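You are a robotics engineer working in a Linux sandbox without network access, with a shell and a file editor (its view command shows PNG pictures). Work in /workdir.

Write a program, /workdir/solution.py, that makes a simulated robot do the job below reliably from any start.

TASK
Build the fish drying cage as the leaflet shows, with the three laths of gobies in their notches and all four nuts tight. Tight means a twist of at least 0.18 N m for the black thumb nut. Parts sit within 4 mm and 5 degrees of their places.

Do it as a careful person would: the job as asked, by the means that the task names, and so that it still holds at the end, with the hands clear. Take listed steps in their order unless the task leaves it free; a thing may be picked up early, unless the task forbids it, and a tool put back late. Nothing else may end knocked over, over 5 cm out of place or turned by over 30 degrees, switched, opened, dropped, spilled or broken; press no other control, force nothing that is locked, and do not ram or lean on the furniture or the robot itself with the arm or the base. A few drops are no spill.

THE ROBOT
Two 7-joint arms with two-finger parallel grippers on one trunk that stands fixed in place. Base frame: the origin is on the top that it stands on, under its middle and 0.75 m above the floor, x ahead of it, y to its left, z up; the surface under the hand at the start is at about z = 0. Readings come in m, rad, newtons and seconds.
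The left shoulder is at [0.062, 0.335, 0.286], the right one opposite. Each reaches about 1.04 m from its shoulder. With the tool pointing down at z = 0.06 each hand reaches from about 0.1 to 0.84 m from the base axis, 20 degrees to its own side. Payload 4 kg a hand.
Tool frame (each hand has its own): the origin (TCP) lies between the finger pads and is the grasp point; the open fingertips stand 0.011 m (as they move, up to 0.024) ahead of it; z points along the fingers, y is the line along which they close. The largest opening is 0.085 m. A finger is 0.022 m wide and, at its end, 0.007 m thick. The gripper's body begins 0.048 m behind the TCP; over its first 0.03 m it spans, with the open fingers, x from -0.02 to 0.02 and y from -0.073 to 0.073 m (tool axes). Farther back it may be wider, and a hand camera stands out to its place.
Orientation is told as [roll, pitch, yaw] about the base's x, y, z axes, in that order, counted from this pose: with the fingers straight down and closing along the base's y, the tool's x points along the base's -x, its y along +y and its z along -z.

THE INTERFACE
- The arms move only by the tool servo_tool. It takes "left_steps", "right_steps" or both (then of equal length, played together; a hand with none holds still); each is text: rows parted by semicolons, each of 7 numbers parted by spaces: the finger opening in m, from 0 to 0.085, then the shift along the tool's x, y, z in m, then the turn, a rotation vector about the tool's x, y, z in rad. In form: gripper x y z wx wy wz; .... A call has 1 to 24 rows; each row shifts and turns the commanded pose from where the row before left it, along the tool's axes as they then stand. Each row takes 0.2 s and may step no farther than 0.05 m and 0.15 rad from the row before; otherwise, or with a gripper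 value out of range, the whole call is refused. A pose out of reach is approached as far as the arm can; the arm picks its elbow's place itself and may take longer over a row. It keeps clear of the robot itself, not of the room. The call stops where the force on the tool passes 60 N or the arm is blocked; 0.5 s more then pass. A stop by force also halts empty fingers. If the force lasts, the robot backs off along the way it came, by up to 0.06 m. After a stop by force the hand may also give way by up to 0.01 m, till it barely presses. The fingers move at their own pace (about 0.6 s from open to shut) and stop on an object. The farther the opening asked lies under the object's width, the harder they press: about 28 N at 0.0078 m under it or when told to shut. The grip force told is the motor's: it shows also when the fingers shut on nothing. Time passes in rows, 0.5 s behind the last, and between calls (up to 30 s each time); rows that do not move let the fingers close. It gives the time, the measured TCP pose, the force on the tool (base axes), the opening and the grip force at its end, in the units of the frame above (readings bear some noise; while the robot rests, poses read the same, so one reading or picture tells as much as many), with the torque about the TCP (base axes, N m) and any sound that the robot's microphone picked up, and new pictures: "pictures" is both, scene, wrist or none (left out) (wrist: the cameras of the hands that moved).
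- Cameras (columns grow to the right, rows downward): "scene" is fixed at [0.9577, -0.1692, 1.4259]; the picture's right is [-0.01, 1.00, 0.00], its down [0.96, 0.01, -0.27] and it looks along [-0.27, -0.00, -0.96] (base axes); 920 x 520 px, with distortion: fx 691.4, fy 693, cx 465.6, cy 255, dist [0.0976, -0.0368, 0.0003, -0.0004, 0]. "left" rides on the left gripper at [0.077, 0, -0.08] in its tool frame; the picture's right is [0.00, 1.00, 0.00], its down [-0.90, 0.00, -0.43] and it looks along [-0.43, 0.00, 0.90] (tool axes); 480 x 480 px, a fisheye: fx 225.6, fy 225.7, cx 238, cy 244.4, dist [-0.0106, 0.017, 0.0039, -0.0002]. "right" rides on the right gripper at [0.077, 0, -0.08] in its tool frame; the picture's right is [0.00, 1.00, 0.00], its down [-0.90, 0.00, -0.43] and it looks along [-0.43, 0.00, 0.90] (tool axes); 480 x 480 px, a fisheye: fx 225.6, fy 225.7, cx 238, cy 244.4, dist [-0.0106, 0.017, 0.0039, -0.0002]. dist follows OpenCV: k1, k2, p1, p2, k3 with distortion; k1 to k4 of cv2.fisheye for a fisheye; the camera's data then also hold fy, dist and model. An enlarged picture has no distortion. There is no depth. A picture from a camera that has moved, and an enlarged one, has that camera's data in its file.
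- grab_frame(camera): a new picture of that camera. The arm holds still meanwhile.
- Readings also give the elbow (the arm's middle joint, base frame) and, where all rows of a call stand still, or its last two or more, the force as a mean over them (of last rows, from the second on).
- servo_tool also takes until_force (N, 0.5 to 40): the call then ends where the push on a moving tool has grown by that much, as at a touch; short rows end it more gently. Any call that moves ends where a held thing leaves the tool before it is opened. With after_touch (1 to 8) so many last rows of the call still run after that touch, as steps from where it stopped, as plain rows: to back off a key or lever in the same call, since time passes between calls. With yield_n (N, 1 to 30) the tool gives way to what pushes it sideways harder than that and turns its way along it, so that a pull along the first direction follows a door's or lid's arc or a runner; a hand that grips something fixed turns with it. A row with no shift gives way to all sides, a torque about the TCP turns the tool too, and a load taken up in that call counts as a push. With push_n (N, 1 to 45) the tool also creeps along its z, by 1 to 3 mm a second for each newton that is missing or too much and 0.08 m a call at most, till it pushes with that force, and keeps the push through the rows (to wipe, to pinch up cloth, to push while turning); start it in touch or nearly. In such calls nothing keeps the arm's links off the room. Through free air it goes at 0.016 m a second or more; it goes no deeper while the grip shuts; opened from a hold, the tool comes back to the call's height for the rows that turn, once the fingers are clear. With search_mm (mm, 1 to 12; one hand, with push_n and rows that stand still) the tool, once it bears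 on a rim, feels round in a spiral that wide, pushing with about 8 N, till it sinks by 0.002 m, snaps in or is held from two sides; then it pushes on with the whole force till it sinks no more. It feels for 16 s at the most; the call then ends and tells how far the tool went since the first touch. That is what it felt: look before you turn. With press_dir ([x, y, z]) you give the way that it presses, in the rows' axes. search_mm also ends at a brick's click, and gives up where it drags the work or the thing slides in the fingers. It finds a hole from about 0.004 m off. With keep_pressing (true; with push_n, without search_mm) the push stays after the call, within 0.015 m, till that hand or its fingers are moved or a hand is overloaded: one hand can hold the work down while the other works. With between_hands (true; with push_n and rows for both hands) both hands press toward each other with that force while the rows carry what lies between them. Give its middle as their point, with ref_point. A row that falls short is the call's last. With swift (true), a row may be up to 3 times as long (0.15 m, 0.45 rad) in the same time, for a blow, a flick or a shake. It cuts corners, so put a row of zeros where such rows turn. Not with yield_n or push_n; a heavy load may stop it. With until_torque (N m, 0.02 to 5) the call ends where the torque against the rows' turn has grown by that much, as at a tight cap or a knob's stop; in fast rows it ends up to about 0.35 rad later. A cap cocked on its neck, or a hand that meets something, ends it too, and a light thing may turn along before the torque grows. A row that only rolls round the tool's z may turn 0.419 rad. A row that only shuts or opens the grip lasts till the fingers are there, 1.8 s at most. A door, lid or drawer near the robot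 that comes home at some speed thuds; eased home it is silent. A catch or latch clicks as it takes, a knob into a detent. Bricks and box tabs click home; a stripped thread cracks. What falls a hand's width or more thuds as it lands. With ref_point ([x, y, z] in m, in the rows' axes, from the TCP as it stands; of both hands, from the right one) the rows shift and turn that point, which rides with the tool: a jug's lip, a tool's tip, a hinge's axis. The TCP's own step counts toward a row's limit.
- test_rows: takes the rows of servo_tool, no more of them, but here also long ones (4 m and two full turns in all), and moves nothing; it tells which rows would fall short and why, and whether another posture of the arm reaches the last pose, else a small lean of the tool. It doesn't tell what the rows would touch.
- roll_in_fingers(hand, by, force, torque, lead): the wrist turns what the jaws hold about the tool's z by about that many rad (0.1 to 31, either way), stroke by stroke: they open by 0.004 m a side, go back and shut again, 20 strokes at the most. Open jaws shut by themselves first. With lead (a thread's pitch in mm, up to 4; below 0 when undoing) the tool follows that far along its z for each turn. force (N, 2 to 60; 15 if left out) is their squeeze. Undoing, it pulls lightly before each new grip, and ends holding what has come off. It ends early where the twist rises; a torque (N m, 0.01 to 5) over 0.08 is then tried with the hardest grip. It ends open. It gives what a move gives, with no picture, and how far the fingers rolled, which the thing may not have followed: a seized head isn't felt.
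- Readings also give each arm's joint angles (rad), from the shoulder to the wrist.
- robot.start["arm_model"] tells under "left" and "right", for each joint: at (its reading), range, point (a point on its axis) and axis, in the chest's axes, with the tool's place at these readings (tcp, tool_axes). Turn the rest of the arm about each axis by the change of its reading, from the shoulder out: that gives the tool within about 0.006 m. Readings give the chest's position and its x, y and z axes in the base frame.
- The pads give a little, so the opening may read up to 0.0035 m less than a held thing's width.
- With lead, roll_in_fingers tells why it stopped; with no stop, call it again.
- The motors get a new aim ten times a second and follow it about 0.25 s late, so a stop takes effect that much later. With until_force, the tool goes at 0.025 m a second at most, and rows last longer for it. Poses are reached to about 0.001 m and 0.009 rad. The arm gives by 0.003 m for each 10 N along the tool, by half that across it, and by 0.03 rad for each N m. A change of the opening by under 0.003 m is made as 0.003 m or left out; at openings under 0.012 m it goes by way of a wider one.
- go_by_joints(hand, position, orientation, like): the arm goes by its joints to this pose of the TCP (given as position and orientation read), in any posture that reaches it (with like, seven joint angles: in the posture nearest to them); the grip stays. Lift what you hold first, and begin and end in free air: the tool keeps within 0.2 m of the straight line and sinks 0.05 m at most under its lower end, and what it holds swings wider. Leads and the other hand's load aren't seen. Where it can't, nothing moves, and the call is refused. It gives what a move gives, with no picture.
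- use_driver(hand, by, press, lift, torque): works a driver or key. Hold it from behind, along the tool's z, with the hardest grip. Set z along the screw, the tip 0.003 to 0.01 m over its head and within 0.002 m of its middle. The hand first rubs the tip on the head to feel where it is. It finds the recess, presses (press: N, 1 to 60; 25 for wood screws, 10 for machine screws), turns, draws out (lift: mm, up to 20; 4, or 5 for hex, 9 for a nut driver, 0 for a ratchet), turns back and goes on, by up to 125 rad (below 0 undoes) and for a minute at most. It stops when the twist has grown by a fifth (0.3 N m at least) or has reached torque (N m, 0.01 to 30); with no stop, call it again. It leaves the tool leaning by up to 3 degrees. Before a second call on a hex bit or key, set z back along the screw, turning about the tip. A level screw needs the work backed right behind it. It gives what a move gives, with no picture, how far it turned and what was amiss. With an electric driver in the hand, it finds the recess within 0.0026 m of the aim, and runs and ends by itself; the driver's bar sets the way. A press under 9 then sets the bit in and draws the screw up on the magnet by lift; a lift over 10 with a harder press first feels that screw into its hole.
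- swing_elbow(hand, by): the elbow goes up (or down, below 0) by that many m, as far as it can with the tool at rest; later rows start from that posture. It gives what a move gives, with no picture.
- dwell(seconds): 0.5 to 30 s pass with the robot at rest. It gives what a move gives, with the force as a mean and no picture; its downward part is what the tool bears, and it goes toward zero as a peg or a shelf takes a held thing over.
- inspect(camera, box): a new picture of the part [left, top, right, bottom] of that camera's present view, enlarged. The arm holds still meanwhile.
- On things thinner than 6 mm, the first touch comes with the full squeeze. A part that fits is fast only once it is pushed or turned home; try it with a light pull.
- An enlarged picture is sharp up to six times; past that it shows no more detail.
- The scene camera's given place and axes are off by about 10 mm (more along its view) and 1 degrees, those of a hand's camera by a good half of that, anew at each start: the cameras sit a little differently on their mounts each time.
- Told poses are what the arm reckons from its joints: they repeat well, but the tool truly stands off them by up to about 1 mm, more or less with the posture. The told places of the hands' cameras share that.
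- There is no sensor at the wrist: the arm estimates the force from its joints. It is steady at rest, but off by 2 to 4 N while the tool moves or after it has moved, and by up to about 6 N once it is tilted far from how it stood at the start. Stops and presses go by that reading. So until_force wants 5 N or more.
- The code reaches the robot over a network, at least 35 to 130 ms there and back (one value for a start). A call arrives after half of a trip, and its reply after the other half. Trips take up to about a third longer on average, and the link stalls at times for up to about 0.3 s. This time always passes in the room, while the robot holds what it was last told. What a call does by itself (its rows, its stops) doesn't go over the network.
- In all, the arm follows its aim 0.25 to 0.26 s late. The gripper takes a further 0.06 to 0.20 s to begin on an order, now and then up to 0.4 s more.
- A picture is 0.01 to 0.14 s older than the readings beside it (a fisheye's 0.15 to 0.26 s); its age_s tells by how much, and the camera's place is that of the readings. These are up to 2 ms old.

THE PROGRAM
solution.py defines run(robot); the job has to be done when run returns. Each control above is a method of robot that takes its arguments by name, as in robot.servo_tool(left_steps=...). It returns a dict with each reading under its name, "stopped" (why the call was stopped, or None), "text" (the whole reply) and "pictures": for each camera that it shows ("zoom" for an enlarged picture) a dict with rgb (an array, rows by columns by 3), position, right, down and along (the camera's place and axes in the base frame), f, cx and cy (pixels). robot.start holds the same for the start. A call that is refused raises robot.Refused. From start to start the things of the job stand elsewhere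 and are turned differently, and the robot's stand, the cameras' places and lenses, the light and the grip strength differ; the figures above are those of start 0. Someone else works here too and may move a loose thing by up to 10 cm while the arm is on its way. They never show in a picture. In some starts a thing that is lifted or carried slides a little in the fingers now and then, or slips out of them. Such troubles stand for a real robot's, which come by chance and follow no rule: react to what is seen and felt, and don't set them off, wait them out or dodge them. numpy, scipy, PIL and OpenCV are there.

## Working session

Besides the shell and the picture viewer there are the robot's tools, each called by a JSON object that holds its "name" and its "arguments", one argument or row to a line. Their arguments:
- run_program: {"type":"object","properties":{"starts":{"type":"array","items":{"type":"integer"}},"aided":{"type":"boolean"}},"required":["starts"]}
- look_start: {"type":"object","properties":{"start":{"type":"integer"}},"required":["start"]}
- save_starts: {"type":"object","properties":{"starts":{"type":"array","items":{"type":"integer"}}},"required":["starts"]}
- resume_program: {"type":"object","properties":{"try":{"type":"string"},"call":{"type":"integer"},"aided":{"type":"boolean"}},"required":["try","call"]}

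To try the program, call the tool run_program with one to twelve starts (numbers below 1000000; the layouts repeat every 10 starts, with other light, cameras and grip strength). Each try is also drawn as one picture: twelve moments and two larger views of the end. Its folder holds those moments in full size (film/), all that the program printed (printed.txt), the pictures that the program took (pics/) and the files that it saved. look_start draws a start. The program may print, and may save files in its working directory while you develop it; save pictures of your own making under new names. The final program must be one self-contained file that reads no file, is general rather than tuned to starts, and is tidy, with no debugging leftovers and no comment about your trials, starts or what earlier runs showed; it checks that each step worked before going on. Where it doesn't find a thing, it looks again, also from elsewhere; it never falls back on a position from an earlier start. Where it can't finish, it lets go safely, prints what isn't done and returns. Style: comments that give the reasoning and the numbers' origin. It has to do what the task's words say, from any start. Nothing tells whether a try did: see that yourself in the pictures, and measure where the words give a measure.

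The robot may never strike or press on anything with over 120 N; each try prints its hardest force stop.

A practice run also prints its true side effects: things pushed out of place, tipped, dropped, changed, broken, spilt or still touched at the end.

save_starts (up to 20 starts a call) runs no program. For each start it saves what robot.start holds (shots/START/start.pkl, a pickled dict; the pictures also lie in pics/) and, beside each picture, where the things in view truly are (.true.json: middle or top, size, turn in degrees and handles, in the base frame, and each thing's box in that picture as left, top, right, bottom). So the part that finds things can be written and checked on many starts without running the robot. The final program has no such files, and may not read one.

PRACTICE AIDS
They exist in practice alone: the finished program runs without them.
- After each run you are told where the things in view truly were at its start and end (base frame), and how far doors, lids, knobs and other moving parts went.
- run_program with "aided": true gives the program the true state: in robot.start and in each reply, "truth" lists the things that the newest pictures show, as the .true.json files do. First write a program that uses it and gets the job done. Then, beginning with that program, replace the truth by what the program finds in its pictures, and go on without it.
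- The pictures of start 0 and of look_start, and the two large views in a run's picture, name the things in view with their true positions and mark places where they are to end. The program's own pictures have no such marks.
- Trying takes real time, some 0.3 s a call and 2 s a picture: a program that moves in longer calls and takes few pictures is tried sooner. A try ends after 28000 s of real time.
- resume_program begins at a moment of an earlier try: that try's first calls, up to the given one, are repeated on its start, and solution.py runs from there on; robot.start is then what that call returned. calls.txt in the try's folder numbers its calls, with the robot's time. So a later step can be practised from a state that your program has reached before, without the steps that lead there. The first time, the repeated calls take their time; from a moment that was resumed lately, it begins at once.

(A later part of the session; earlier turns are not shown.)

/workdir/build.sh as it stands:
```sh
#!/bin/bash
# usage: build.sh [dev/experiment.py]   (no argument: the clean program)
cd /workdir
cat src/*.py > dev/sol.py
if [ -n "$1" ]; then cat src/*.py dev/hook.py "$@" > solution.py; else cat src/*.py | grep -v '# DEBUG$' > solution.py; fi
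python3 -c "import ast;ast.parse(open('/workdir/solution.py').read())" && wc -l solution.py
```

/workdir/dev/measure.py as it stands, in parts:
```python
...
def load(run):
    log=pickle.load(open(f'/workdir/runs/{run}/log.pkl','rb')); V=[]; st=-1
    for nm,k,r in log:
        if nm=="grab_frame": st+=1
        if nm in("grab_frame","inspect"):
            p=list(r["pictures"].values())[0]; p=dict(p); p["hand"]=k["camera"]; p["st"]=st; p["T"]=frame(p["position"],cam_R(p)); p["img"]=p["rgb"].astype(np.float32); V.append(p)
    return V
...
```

View /workdir/runs/040_start309/film.png

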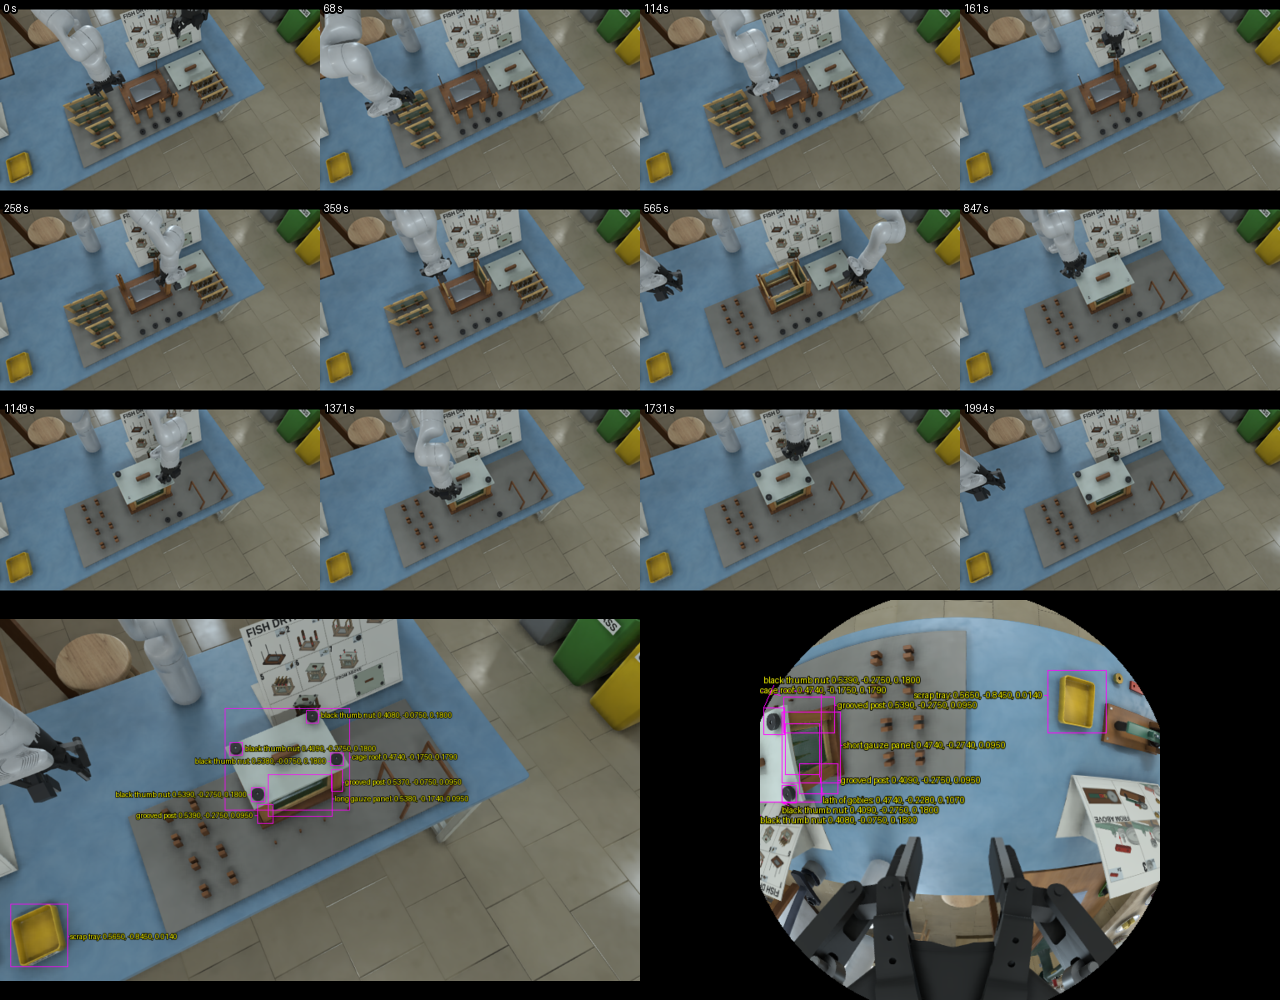

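```bash
cd /workdir && cat src/80_job.py
```

```text
# ---------------------------------------------------------------- the job

TIGHT = 0.3  # N m; the task asks for 0.18, and the wrist's twist is only an estimate
# How far a seated part may be measured off (mm and mrad). The task allows 4 mm and 87 mrad; posts are squared later.
LEEWAY = np.array([3.5, 3.5, 3.5, 35, 35, 150]) * MM
PROUD = 3 * MM  # heights are seen to 2 mm; a part that rests on a rim or on another has a corner 4 mm or more too high
SQUARE = np.radians(2.5)  # a post that is turned by more is put straight; that is half of what the task allows
PATIENCE = 6  # setbacks in a row before giving up


class Job(Handling):
    def __init__(self, robot):
        super().__init__(robot)
        self.steps = leaflet()

    def seats(self, kind=None):
        return [seat for step in self.steps for seat in step if kind in (None, seat.kind)]

    def cage(self):
        return [self.bench.base] + [seat.plan.part for seat in self.seats() if seat.plan]

    # ---- fitting

    def seat_pose(self, plan):
        """Where the part has to go, as the two posts or panels that take it really stand within their play."""
        seat, nominal = plan.seat, self.bench.base.pose @ plan.seat.nominal
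        if seat.kind in ("post", "roof", "nut"):
            return nominal @ plan.variant
        mouths = []
        for support in sorted(self.seats("long panel" if seat.kind == "lath" else "post"),
                              key=lambda other: np.linalg.norm(other.nominal[:2, 3] - seat.nominal[:2, 3]))[:2]:
            along = apply(inverse(seat.nominal), support.nominal[:3, 3])[0]
            # A groove's middle is 9 mm from its post's axis.
            along -= 0 if seat.kind == "lath" else np.sign(along) * 9 * MM
            found = inverse(nominal) @ support.plan.part.place() @ inverse(support.nominal @ support.plan.variant) @ seat.nominal
            mouths.append((along, *(apply(found, (along, 0, seat.entry))[:2] - (along, 0))))
        (a, xa, ya), (b, xb, yb) = mouths
        return nominal @ shift((xa + xb) / 2, (ya + yb) / 2) @ turn(z=(ya - yb) / (a - b)) @ plan.variant

    def measure_base(self, views, give=0):
        """The base is loose, and each arm reckons its place a little differently."""
        if sum(map(len, contours(views, self.cage(), self.bench.bodies()))) < 150:  # the roof in a hand hides it
            return
        if not self.bench.try_cage(views, self.cage(), 3, give, 0.5):
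            raise Trouble("the base is not where it was")

    def height_left(self, plan):
        return plan.part.place()[2, 3] - self.seat_pose(plan)[2, 3]

    def study(self, plan, part):
        """The empty hand measures the base over a seat, with the arm much as it stands to fill it."""
        hand, over = plan.hand, self.planner.seated(plan) @ plan.grasp.pose
        self.rig.park(self.rig.other(hand))
        over[2, 3] = max(over[2, 3] + 0.06, EMPTY_CLEARANCE)
        views = self.observe_twice(hand, part, hand.within_reach(over))
        self.measure_base(views, give=1)
        return views

    def lower(self, plan, height, **options):
        """Straight down till the part is this high over its seat. Returns whether it touched something first."""
        return self.rig.move(plan.hand, raised(plan.hand.aim, height - self.height_left(plan)), **options)

    def start_nut(self, plan):
        """Works a nut that touches its rod's tip down to the thread; returns whether it got there.

        Under a push with a yielding wrist, the rod's rounded tip centres it from about 1.5 mm off. From farther off,
        it is first rubbed round in a circle; unlike a search by feel, that cannot drag the loose cage far.
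        """
        rig, hand = self.rig, plan.hand
        for radius in (0, 2.2 * MM):
            if radius:
                circle = [shift(radius * np.cos(a), radius * np.sin(a)) @ hand.aim for a in PI * np.arange(9) / 4]
                rig.press(hand, circle + [hand.aim] * 2, 6)
                note("   circle", (self.height_left(plan) - plan.seat.entry) * 1e3)  # DEBUG
            rig.press(hand, [hand.aim] * 12, 10, yield_n=2)
            self.measure_hold(hand, self.observe(hand, plan.part))
            note("   sunk", (self.height_left(plan) - plan.seat.entry) * 1e3, untwist(inverse(self.seat_pose(plan)) @ plan.part.place()) * 1e3, hand.force)  # DEBUG
            if self.height_left(plan) < plan.seat.entry - 5 * MM:  # it sinks 1 to 3 mm on the tip, and 9 mm over it
                return True
        return False

    def insert(self, plan):
        """Goes down into the seat. Returns whether the part got there, or as near as a slide in the fingers explains."""
        entry = plan.seat.entry
        # 6 N is the gentlest stop that the arm's force estimate allows.
        touched = self.lower(plan, entry - 8 * MM, stride=0.002, rest=2, until_force=6)
        note(self.rig.count(), "   peck", touched, untwist(inverse(raised(self.seat_pose(plan), entry)) @ plan.part.place()) * 1e3, plan.hand.force)  # DEBUG
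        if plan.part.kind == "nut":
            return self.start_nut(plan)
        # The arm strays by a millimetre on a long way down, which would twist the posts; so it goes in stages.
        for height in np.arange(entry - 40 * MM, 15 * MM, -40 * MM):
            touched = touched or self.lower(plan, height, rest=2, until_force=10)
            if not touched:
                self.align(plan.hand, plan.part, raised(self.seat_pose(plan), self.height_left(plan)), within=0.9)
        touched = touched or self.lower(plan, -2.5 * MM, stride=0.003, until_force=6)
        note("   home", touched, untwist(inverse(self.seat_pose(plan)) @ plan.part.place()) * 1e3, plan.hand.force)  # DEBUG
        return self.height_left(plan) < min(25 * MM, entry / 2)

    def level(self, plan, over):
        """A lath that caught at one end has pivoted, unseen from edge on; set down beside its notches, it turns back."""
        aside = frame(over[:3, 3] + 12 * MM * over[:3, 1], over[:3, :3])
        self.rig.move(plan.hand, aside)
        self.lower(plan, plan.seat.entry - 14 * MM, stride=0.002, until_force=12)
        note("   levelled at", self.height_left(plan) * 1e3)  # DEBUG
        self.rig.move(plan.hand, aside, over, rest=2)

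    def carry_over(self, hand, pose, height):
        """Brings the part in a hand over a pose, at least this high and clear of the cage."""
        target, safe = hand.load.tool_for(pose), self.bench.clearance(hand.load.part) - pose[2, 3]
        self.rig.travel(hand, hand.within_reach(raised(target, max(height, safe))), target[2, 3] + safe)

    def take_afresh(self, plan):
        """How a panel has shifted in the fingers can't be seen from edge on. So it is stood across the base's
        tray, which levels it, and the loosened fingers slide down to their first hold."""
        rig, hand, panel, grasp = self.rig, plan.hand, plan.part, plan.grasp
        aslant = 0.44 * (panel.kind == "long panel")  # that keeps its ends 12 mm from the short panels
        spot = self.bench.base.pose @ frame((0, 0, TRAY[2] * MM), (plan.seat.nominal @ plan.variant @ turn(z=aslant))[:3, :3])
        self.carry_over(hand, spot, 0)
        if rig.move(hand, hand.load.tool_for(raised(spot, 0.035)), stride=0.005, until_force=10):
            raise Trouble(f"the {panel.kind} met something over the tray")
        rig.move(hand, hand.load.tool_for(raised(spot, -0.012)), stride=0.002, until_force=10)
        note(rig.count(), "   stood at", (panel.place()[2, 3] - spot[2, 3]) * 1e3)  # DEBUG
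        home, hand.load = hand.load.home, None
        panel.parent, panel.pose = None, spot
        rig.set_grip(hand, 13 * MM)  # any narrower opening is reached by way of a wider one
        rig.move(hand, spot @ grasp.pose, stride=0.005, rest=2)
        rig.set_grip(hand, 0)
        self.take(hand, panel, grasp, doubt=12)
        hand.load.home = home

    def hover(self, plan, gap):
        """Brings the part this high over its seat. Returns the pictures taken on the way, or None if it met something."""
        hand, part = plan.hand, plan.part
        # The first look is from high enough to see the seat past the part; the second from just over it.
        self.carry_over(hand, self.seat_pose(plan), plan.seat.entry + 45 * MM)
        views = self.observe(hand, part)
        SHOW(self, views, self.bench.parts, "far")  # DEBUG
        self.measure_hold(hand, views)
        note(self.rig.count(), "far share %.2f" % agreement(views, part, self.bench.bodies())[0], untwist(hand.load.pose) * 1e3, hand.force)  # DEBUG
        self.measure_base(views)
        if self.rig.move(hand, hand.load.tool_for(raised(self.seat_pose(plan), gap)), stride=0.01, rest=2, until_force=10):
            return None
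        views += self.observe(hand, part)
        SHOW(self, views[-1:], self.bench.parts, "hover")  # DEBUG
        return views

    def put(self, plan):
        rig, hand, part, seat = self.rig, plan.hand, plan.part, plan.seat
        rig.park(rig.other(hand))
        gap = seat.entry + (15 if plan.grasp.width < 10 * MM else 9) * MM  # a thin part's depth in the fingers is less well seen
        views = self.hover(plan, gap)
        # A lath that has shifted along the pads is best hung in its rack again and taken anew.
        for x, y in itertools.islice(seat.offsets, 3 if part.kind == "lath" else len(SEARCH)):
            if views:
                self.measure_base(views)
                self.align(hand, part, shift(x * MM, y * MM, gap) @ self.seat_pose(plan))
                over = hand.aim
                if self.insert(plan):
                    break
                rig.move(hand, over, stride=0.02, rest=2)
            if "panel" in part.kind:
                self.take_afresh(plan)
                views = self.hover(plan, gap)
            elif views:
                if part.kind == "lath":
                    self.level(plan, over)
                views = self.observe(hand, part)
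                self.measure_hold(hand, views)
            else:
                raise Trouble(f"the {part.kind} met something on its way down")
        else:
            self.set_down(hand)
            raise Trouble(f"the {part.kind} does not go in")
        hand.load, seat.plan = None, plan
        part.parent, part.pose = self.bench.base, inverse(self.bench.base.pose) @ self.seat_pose(plan)
        if part.kind == "nut":
            self.screw(plan)
        rig.set_grip(hand, plan.grasp.opening)
        rig.move(hand, raised(hand.aim, 0.05), stride=0.03)

    def screw(self, plan):
        """The M6 rods' pitch is 1 mm, and a nut has some 6 turns to go; one call makes two to three."""
        for _ in range(5):
            reply = self.rig.call("roll_in_fingers", hand=plan.hand.name, by=31, torque=TIGHT, lead=1.0)
            note("   roll", plan.hand.pose[:3, 3] * 1e3, plan.hand.force)  # DEBUG
            plan.hand.aim = plan.hand.pose
            if reply["stopped"]:
                break
        plan.tight = "torque asked for" in (reply["stopped"] or "")

    # ---- checking

    def inspect(self, seat):
        """Measures a part in the cage from two places and returns how far it is off (in the seat's axes).

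        A part that does not sit is booked as loose again, so that it will be taken and put in anew.
        """
        bench, plan = self.bench, seat.plan
        part, seated = plan.part, seat.nominal @ plan.variant
        views = self.study(plan, part)
        spans = {"post": (2.5, 2.5, 8, 0, 0, 120), "nut": (1.5, 1.5, 14, 0, 0, 0), "roof": (1.5, 1.5, 9, 80, 60, 0),
                 "lath": (6, 2, 9, 0, 80, 20)}.get(part.kind, (1.5, 1.5, 9, 0, 0, 0))
        freedom = np.array({"post": (1, 1, 0.7, 3, 3, 50), "nut": (1, 1, 3, 1, 1, 0)}.get(part.kind, (1.5, 1.5, 1, 8, 8, 15)))
        share = refit(views, part, part, spans, freedom, bench.bodies(), 0.04)
        off = untwist(inverse(seated) @ part.pose)
        note(self.rig.count(), "   placed", part.kind, "share %.2f" % share, off * 1e3)  # DEBUG
        SHOW(self, views, bench.parts, "placed")  # DEBUG
        if share < SURE - 0.1:
            seat.plan = None
            part.lose()
            raise Trouble(f"the {part.kind} is not in its place")
        if (np.abs(off) < LEEWAY).all() and (apply(twist(off), part.shape.corners) - part.shape.corners)[:, 2].max() < PROUD:
            # Its height is now known better than it is seen, and will tell the base's in later pictures.
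            part.pose = seated @ twist(off * (1, 1, 0, 1, 1, 1))
            fit(views, [part], {part: freedom * (1, 1, 0, 1, 1, 1)}, bench.bodies(), (0.7, 0.5, 0.3))
        elif part.kind == "nut":
            plan.tight = False  # it has caught the thread and must not be pulled
        else:
            seat.plan, part.strayed = None, True
            part.attach(None)
            if part.kind == "roof":
                self.uncover(plan)
            raise Trouble(f"the {part.kind} does not sit")
        plan.seen = True
        return off

    def uncover(self, plan):
        """Something under the roof may stand proud; so the roof goes back to its first place, and all is checked again."""
        hand, roof = plan.hand, plan.part
        self.pick(hand, roof, plan.grasp)
        hand.load.home = None if roof.first_place is None else shift(*roof.first_place - roof.place()[:3, 3]) @ hand.aim
        self.set_down(hand)
        for seat in self.seats():
            if seat.plan:
                seat.plan.seen = seat.plan.final = False

    def regrip(self, plan, grasp):
        """Shuts the fingers on a part in the cage."""
        hand, part = plan.hand, plan.part
        hand.grip = grasp.opening
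        self.rig.travel(hand, raised(part.place() @ grasp.pose, 0.05))
        self.measure_base(self.observe(hand, part))
        problem = self.close_on(hand, part, grasp, part.place() @ grasp.pose)
        if problem:
            raise Trouble(problem)

    def release(self, hand, grasp):
        self.rig.set_grip(hand, grasp.opening)
        self.rig.move(hand, raised(hand.aim, 0.05), stride=0.03)

    def square(self, seat):
        """A panel that brushes a groove's wall turns the post; it is taken by two corners and turned back."""
        plan, hand, post = seat.plan, seat.plan.hand, seat.plan.part
        yaw = self.inspect(seat)[5]
        plan.tries += 1
        if abs(yaw) < SQUARE or plan.tries > 3 and abs(yaw) < 2 * SQUARE:
            plan.final = all(other.plan for other in self.seats("lath"))  # till then it may be turned again
            return
        # The corners beside the grooves are 33.6 mm apart; 5 mm outward, the pads clear the panels.
        tips = shift(-3.5 * MM, -3.5 * MM, (POST_HEIGHT - 12) * MM)
        grasps = [Grasp(tips @ turn(z=a) @ DOWN, 33.6) for a in (PI / 4, -3 * PI / 4)]
        grasp = min(grasps, key=lambda grasp: strain(hand, post.place() @ grasp.pose))
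        self.regrip(plan, grasp)
        axis = shift(*post.place()[:3, 3])
        self.rig.move(hand, axis @ turn(z=-yaw) @ inverse(axis) @ hand.aim, rest=2)
        post.pose = post.pose @ turn(z=-yaw)
        self.release(hand, grasp)
        if abs(yaw) > 2 * SQUARE:  # the panels have moved with the grooves
            self.bench.find_cage(self.cage())

    def tighten(self, seat):
        """Once all four nuts are on, each is tried again: the later ones may have drawn the roof down."""
        plan = seat.plan
        plan.tries += 1
        self.rig.park(self.rig.other(plan.hand))
        self.regrip(plan, plan.grasp)
        self.screw(plan)
        self.release(plan.hand, plan.grasp)
        self.inspect(seat)
        plan.final = plan.tight
        if not plan.tight:
            raise Trouble("a nut does not come tight")

    # ---- the order of work

    def fill(self, seats):
        """Brings a part to one of these seats."""
        kind = seats[0].kind
        loose = [part for part in self.bench.of_kind(kind) if part not in self.cage()]
        legs, plan = self.planner.choose(loose, seats)
        if plan is None:
            for part in loose:
                if part.parent is None:
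                    part.lose()
                    self.drag(part)
            raise Trouble(f"no hand can bring a {kind} to its place" if loose else f"a {kind} is not to be seen")
        note("plan", [(hand.name, untwist(grasp.pose) * (1e3, 1e3, 1e3, 57.3, 57.3, 57.3), grasp.width * 1e3) for hand, grasp in legs] if legs[1:] else "")  # DEBUG
        if not legs[0][0].load:
            if kind == "roof":  # once in the hand, it hides the cage
                self.study(plan, Body(kind, self.planner.seated(plan)))
            self.pick(legs[0][0], plan.part, legs[0][1])
        for (giver, _), (taker, grasp) in zip(legs, legs[1:]):
            self.hand_over(giver, taker, grasp)
        self.put(plan)

    def askew(self, all_of_them):
        """The posts to be checked and squared now: those seen turned far, and before the roof shuts them in, all."""
        covered = any(part.kind == "roof" and part.place()[2, 3] > 0.1 for part in self.bench.kit)
        if covered or any(hand.load for hand in self.rig.hands):
            return []
        return [seat for seat in self.seats("post") if seat.plan and not seat.plan.final
                and (all_of_them or abs(heading(inverse(seat.nominal) @ seat.plan.part.pose)) > 2 * SQUARE)]

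    def next_task(self):
        """What is to be done next, as a method and its arguments; None when the cage is finished."""
        if not self.bench.base:
            return (self.bench.survey,)
        for seat in self.seats():
            if seat.plan and not seat.plan.seen:
                return self.inspect, seat
        for seats in self.steps:
            empty = [seat for seat in seats if not seat.plan]
            if empty:
                askew = self.askew(all_of_them=seats[0].kind == "roof")
                return (self.square, askew[0]) if askew else (self.fill, empty)
        unsure = [seat for seat in self.seats("nut") if not seat.plan.final]
        return (self.tighten, min(unsure, key=lambda seat: seat.plan.tries)) if unsure else None

    def rise(self):
        """Lifts both hands; an arm that has wound itself into an odd posture takes the usual one again."""
        for hand in self.rig.hands:
            try:
                self.rig.move(hand, hand.within_reach(raised(hand.aim, max(hand.lookout - hand.aim[2, 3], 0))))
            except Trouble:
                if hand.pose[2, 3] < LOOKOUT - 0.05:
                    raise
            usual = hand.posture_for(hand.aim, any_roll=True)
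            if usual is None or np.abs(usual - hand.joints)[:6].max() > 1.5:
                self.rig.take_posture(hand, self.waiting(hand, looking_down(0, 0, 0, PI)))

    def recover(self, setbacks):
        """After a setback nothing is taken for granted: lost parts are sought, and the cage is checked."""
        self.rise()
        for hand in self.rig.hands:
            if hand.load and setbacks % 3 == 0:  # a new grasp may do better
                self.set_down(hand)
        if not self.bench.base:
            return
        SNAP(self, (self.recover,))  # DEBUG
        self.bench.search(everywhere=setbacks in (2, 4))
        views = self.bench.find_cage(self.cage())
        for seat in self.seats("post"):
            if seat.plan and abs(heading(inverse(seat.nominal) @ seat.plan.part.pose)) > SQUARE:
                seat.plan.final = False
        for seat in self.seats("lath"):  # they lie loose in their notches
            if seat.plan and not still_there(views, seat.plan.part, self.bench.bodies()):
                seat.plan.part.lose()
                seat.plan = None

    def build(self):
        setbacks = 0
        for _ in range(120):  # 16 parts and their checks make about 45 tasks
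            try:
                if setbacks:
                    self.recover(setbacks)
                task = self.next_task()
                if task is None:
                    return
                SNAP(self, task)  # DEBUG
                task[0](*task[1:])
                setbacks = 0
            except Trouble as trouble:
                print("Setback:", trouble)
                note("SETBACK", self.rig.count(), trouble)  # DEBUG
                setbacks += 1
                if setbacks > PATIENCE:
                    return

    def finish(self):
        """Lets go of whatever is still held, clears the hands and tells what is left undone."""
        try:
            self.rise()
            for hand in self.rig.hands:
                if hand.load:
                    self.set_down(hand)
                self.rig.park(hand)
        except Trouble as trouble:
            print("Setback:", trouble)
        undone = [f"a {seat.kind} is missing" for seat in self.seats() if not (seat.plan and seat.plan.seen)]
        undone += ["a nut is not known to be tight" for seat in self.seats("nut") if seat.plan and not seat.plan.final]
        print("Not done: " + "; ".join(undone) if undone else "The cage is built and all four nuts are tight.")


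def run(robot):
    job = Job(robot)
    job.build()
    job.finish()
def SHOW(*a): pass  # DEBUG
def SNAP(*a): pass  # DEBUG
```

```bash
cd /workdir && sed -n 540,625p runs/040_start309/calls.txt | tr '\n' ';' ; echo; ls runs/040_start309/pics | grep png | tr '\n' ' ' | cut -c1-3000; echo; cat runs/040_start309/pics/977_zoom.json
```

```text
540 690.2 s inspect;541 700.2 s servo_tool;542 700.2 s grab_frame;543 700.4 s inspect;544 700.5 s inspect;545 700.5 s inspect;546 702.7 s servo_tool;547 702.8 s grab_frame;548 702.9 s inspect;549 703.2 s inspect;550 710.9 s servo_tool;551 711.0 s grab_frame;552 711.1 s inspect;553 711.2 s inspect;554 711.3 s inspect;555 711.4 s inspect;556 714.4 s servo_tool;557 714.5 s grab_frame;558 714.6 s inspect;559 714.7 s inspect;560 715.9 s servo_tool;561 718.5 s servo_tool;562 718.5 s grab_frame;563 719.8 s servo_tool;564 719.8 s grab_frame;565 721.2 s servo_tool;566 722.0 s servo_tool;567 722.1 s grab_frame;568 722.2 s inspect;569 722.3 s inspect;570 725.1 s servo_tool;571 728.9 s servo_tool;572 729.0 s grab_frame;573 729.1 s inspect;574 729.2 s inspect;575 732.6 s servo_tool;576 732.7 s grab_frame;577 732.8 s inspect;578 732.8 s inspect;579 733.1 s grab_frame;580 734.3 s servo_tool;581 734.4 s grab_frame;582 737.4 s servo_tool;583 739.6 s servo_tool;584 740.8 s servo_tool;585 741.6 s servo_tool;586 742.6 s servo_tool;587 744.8 s servo_tool;588 744.9 s grab_frame;589 745.0 s inspect;590 745.1 s inspect;591 745.2 s inspect;592 747.4 s servo_tool;593 747.5 s grab_frame;594 747.6 s inspect;595 747.7 s inspect;596 755.6 s servo_tool;597 755.7 s grab_frame;598 755.8 s inspect;599 758.8 s servo_tool;600 758.9 s grab_frame;601 759.0 s inspect;602 760.4 s servo_tool;603 762.9 s servo_tool;604 763.0 s grab_frame;605 764.2 s servo_tool;606 765.0 s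 servo_tool;607 765.1 s grab_frame;608 765.2 s inspect;609 767.6 s servo_tool;610 771.2 s servo_tool;611 771.5 s grab_frame;612 771.6 s inspect;613 774.9 s servo_tool;614 774.9 s grab_frame;615 775.0 s inspect;616 776.6 s grab_frame;617 777.8 s servo_tool;618 777.9 s grab_frame;619 780.9 s servo_tool;620 783.9 s servo_tool;621 784.0 s grab_frame;622 784.1 s inspect;623 847.2 s roll_in_fingers;624 918.8 s roll_in_fingers;625 969.9 s roll_in_fingers;
000_left.png 000_right.png 000_scene.png 007_left.png 008_right.png 011_left.png 012_right.png 016_left.png 017_right.png 019_left.png 020_right.png 021_zoom.png 022_zoom.png 023_zoom.png 025_zoom.png 029_right.png 030_zoom.png 031_zoom.png 034_right.png 035_zoom.png 036_zoom.png 039_right.png 043_right.png 044_zoom.png 045_zoom.png 049_right.png 050_zoom.png 051_zoom.png 053_right.png 054_zoom.png 055_zoom.png 056_right.png 059_right.png 063_right.png 065_right.png 068_right.png 075_right.png 076_zoom.png 077_zoom.png 080_right.png 081_zoom.png 082_zoom.png 084_right.png 085_zoom.png 086_zoom.png 088_right.png 089_zoom.png 090_zoom.png 094_right.png 097_right.png 098_zoom.png 099_zoom.png 103_right.png 104_zoom.png 105_zoom.png 108_right.png 109_zoom.png 110_zoom.png 111_right.png 113_right.png 117_right.png 119_right.png 121_right.png 128_right.png 129_zoom.png 130_zoom.png 133_right.png 134_zoom.png 135_zoom.png 137_right.png 138_zoom.png 139_zoom.png 141_right.png 142_zoom.png 143_zoom.png 147_right.png 150_right.png 151_zoom.png 152_zoom.png 156_right.png 157_zoom.png 158_zoom.png 160_right.png 161_zoom.png 162_zoom.png 163_right.png 165_right.png 167_right.png 171_right.png 173_right.png 175_right.png 182_right.png 183_zoom.png 184_zoom.png 186_right.png 187_zoom.png 188_zoom.png 191_right.png 192_zoom.png 193_zoom.png 195_right.png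 196_zoom.png 197_zoom.png 200_right.png 203_right.png 204_zoom.png 205_zoom.png 209_right.png 210_zoom.png 211_zoom.png 213_right.png 214_zoom.png 215_zoom.png 216_right.png 218_right.png 220_right.png 222_right.png 226_right.png 228_right.png 230_right.png 237_right.png 238_zoom.png 239_zoom.png 241_right.png 242_zoom.png 243_zoom.png 246_right.png 247_zoom.png 248_zoom.png 249_zoom.png 250_zoom.png 252_right.png 253_zoom.png 254_zoom.png 257_right.png 260_right.png 261_zoom.png 262_zoom.png 266_right.png 267_zoom.png 268_zoom.png 270_right.png 271_zoom.png 272_zoom.png 273_right.png 275_right.png 277_right.png 281_right.png 283_right.png 289_right.png 290_zoom.png 291_zoom.png 292_zoom.png 293_zoom.png 296_right.png 297_zoom.png 298_zoom.png 300_right.png 301_zoom.png 302_zoom.png 303_zoom.png 304_zoom.png 306_right.png 307_zoom.png 308_zoom.png 312_right.png 315_right.png 316_zoom.png 317_zoom.png 320_right.png 321_zoom.png 322_zoom.png 324_right.png 325_zoom.png 326_zoom.png 327_right.png 329_right.png 331_right.png 335_right.png 337_right.png 343_right.png 344_zoom.png 345_zoom.png 346_zoom.png 347_zoom.png 349_right.png 350_zoom.png 351_zoom.png 354_right.png 355_zoom.png 356_zoom.png 358_right.png 359_zoom.png 362_right.png 365_right.png 366_zoom.png 371_right.png 372_zoom.png 374_right.png 375_zoom.png 376_right.png 379_right.png 381_right.png 388_right.png 389_zoom.png 390_zoom.png 392_right.png 393_zoom.png 396_right.png 397_zoom.png 398_zoom.png 400_right.png 401_zoom.png 405_right.png 408_right.png 409_zoom.png 413_right.png 414_zoom.png 416_right.png 417_zoom.png 418_right.png 422_right.png 424_righ

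{"position": [0.5919, -0.0207, 0.3295], "right": [0.7073, -0.7069, -0.0026], "down": [-0.6378, -0.6396, 0.4291], "along": [-0.305, -0.3018, -0.9033], "f": 1508.2, "cx": 260.4, "cy": 131.9, "age_s": 0.179}
```

```bash
cd /workdir && cat > dev/open_cage.py <<'EOF'
"""Montage: the open cage from above in the last hand picture before the roof is fetched."""
import sys, glob, json, re, os
import numpy as np, cv2
prefix, out = sys.argv[1], sys.argv[2]
tiles = []
for d in sorted(glob.glob(f"runs/{prefix}_start*")):
    s = int(d.split("start")[1])
    c = np.array([0.472, -0.175 + 0.2 * (s % 10 in (1, 2, 6, 7)), 0.16])
    best = None
    for f in sorted(glob.glob(d + "/pics/*_[lr]*.json"), key=lambda f: int(os.path.basename(f).split("_")[0])):
        j = json.load(open(f))
        p = np.array(j["position"])
        if np.linalg.norm(p[:2] - c[:2]) > 0.13 or not 0.3 < p[2] < 0.45:
            continue
        R = np.array([j["right"], j["down"], j["along"]])
        def px(q):
            x, y, z = R @ (q - p); r = np.hypot(x, y) + 1e-9; a = np.arctan2(r, z)
            return np.array([j["cx"] + j["f"] * a * x / r, j["cy"] + j["f"] * a * y / r])
        im = cv2.imread(f[:-4] + "png")
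        pts = [px(c + (a, b, 0)).astype(int) for a in (-0.035, 0.035) for b in (-0.08, -0.03, 0.03, 0.08)]
        if any(min(q) < 0 or max(q) > 479 for q in pts):
            continue
        cols = np.array([im[q[1], q[0]] for q in pts], float)
        grey = np.median(cols, 0)
        # the roof is an even, pale face
        flat = (np.abs(cols - grey).max(1) < 18).sum() >= 6 and grey.min() > 95
        if flat and best and int(os.path.basename(f).split("_")[0]) > 450:
            break
        gx, gy = np.meshgrid(np.linspace(-0.13, 0.13, 400), np.linspace(-0.09, 0.09, 277))
        Q = np.stack([c[0] + gy, c[1] + gx, 0 * gx + c[2]], -1) - p
        X = Q @ R.T; r = np.hypot(X[..., 0], X[..., 1]) + 1e-9; a = np.arctan2(r, X[..., 2])
        t = cv2.remap(im, (j["cx"] + j["f"] * a * X[..., 0] / r).astype("f4"), (j["cy"] + j["f"] * a * X[..., 1] / r).astype("f4"), cv2.INTER_CUBIC)
        best = (os.path.basename(f), t)
    t = best[1]
    t = np.clip(t * (150 / np.percentile(t, 90)), 0, 255).astype("u1")
    cv2.putText(t, f"{s} {best[0][:-5]}", (4, 16), 0, 0.55, (0, 255, 255), 2)
    tiles.append(t)
while len(tiles) % 4: tiles.append(0 * tiles[0])
cv2.imwrite(out, np.vstack([np.hstack(tiles[i:i + 4]) for i in range(0, len(tiles), 4)]))
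EOF
python dev/open_cage.py 040 dev/open040.png
```

```text
(no output)
```

View /workdir/dev/open040.png

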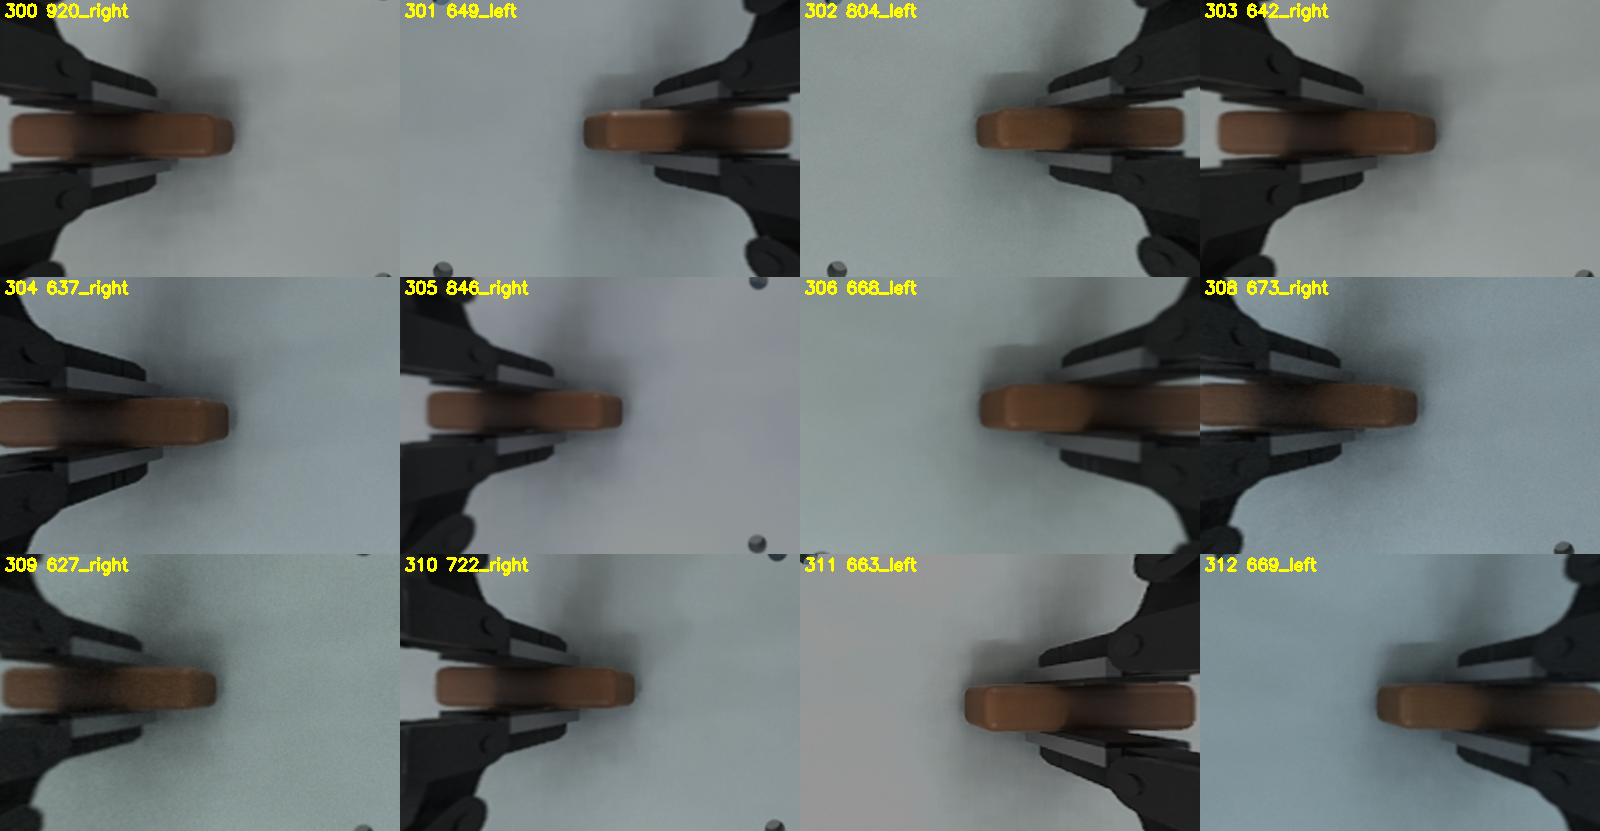

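```bash
cd /workdir && python - <<'EOF'
s=open('dev/open_cage.py').read()
s=s.replace("""        if flat and best and int(os.path.basename(f).split("_")[0]) > 450:
            break
""","")
s=s.replace("""        best = (os.path.basename(f), t)
""","""        hsv = cv2.cvtColor(t, cv2.COLOR_BGR2HSV)
        g = cv2.GaussianBlur(hsv[..., 2].astype("f4"), (0, 0), 2)
        even = (np.hypot(cv2.Sobel(g, -1, 1, 0), cv2.Sobel(g, -1, 0, 1)) < 5) & (hsv[..., 1] < 75) & (g > 0.75 * np.percentile(g, 90))
        if even.mean() > 0.4 and best and int(os.path.basename(f).split("_")[0]) > 450:
            break
        best = (os.path.basename(f), t)
""")
open('dev/open_cage.py','w').write(s)
EOF
python dev/open_cage.py 040 dev/open040.png
```

```text
(no output)
```

View /workdir/dev/open040.png

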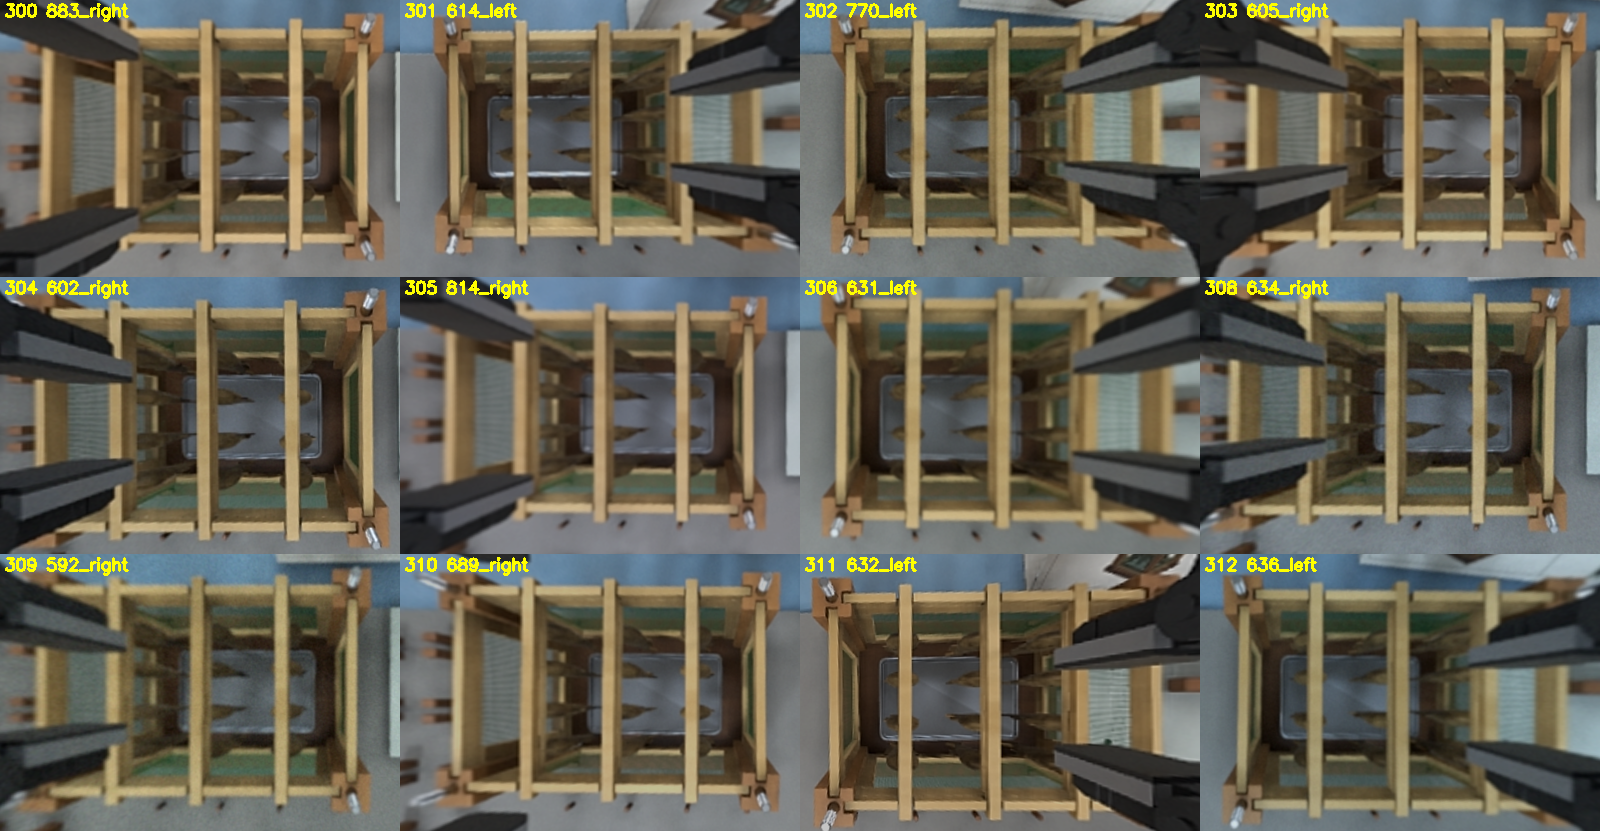

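```bash
cd /workdir && cat dev/exp_fast.py && ./build.sh dev/exp_fast.py
```

```text
def _exp(robot):
    job = Job(robot)
    nt = job.next_task
    def next_task():
        t = nt()
        if t and t[0] == job.fill and t[1][0].kind == "nut": return None
        return t
    job.next_task = next_task
    job.build(); job.finish()
run = _wrap(_exp)
2550 solution.py
```

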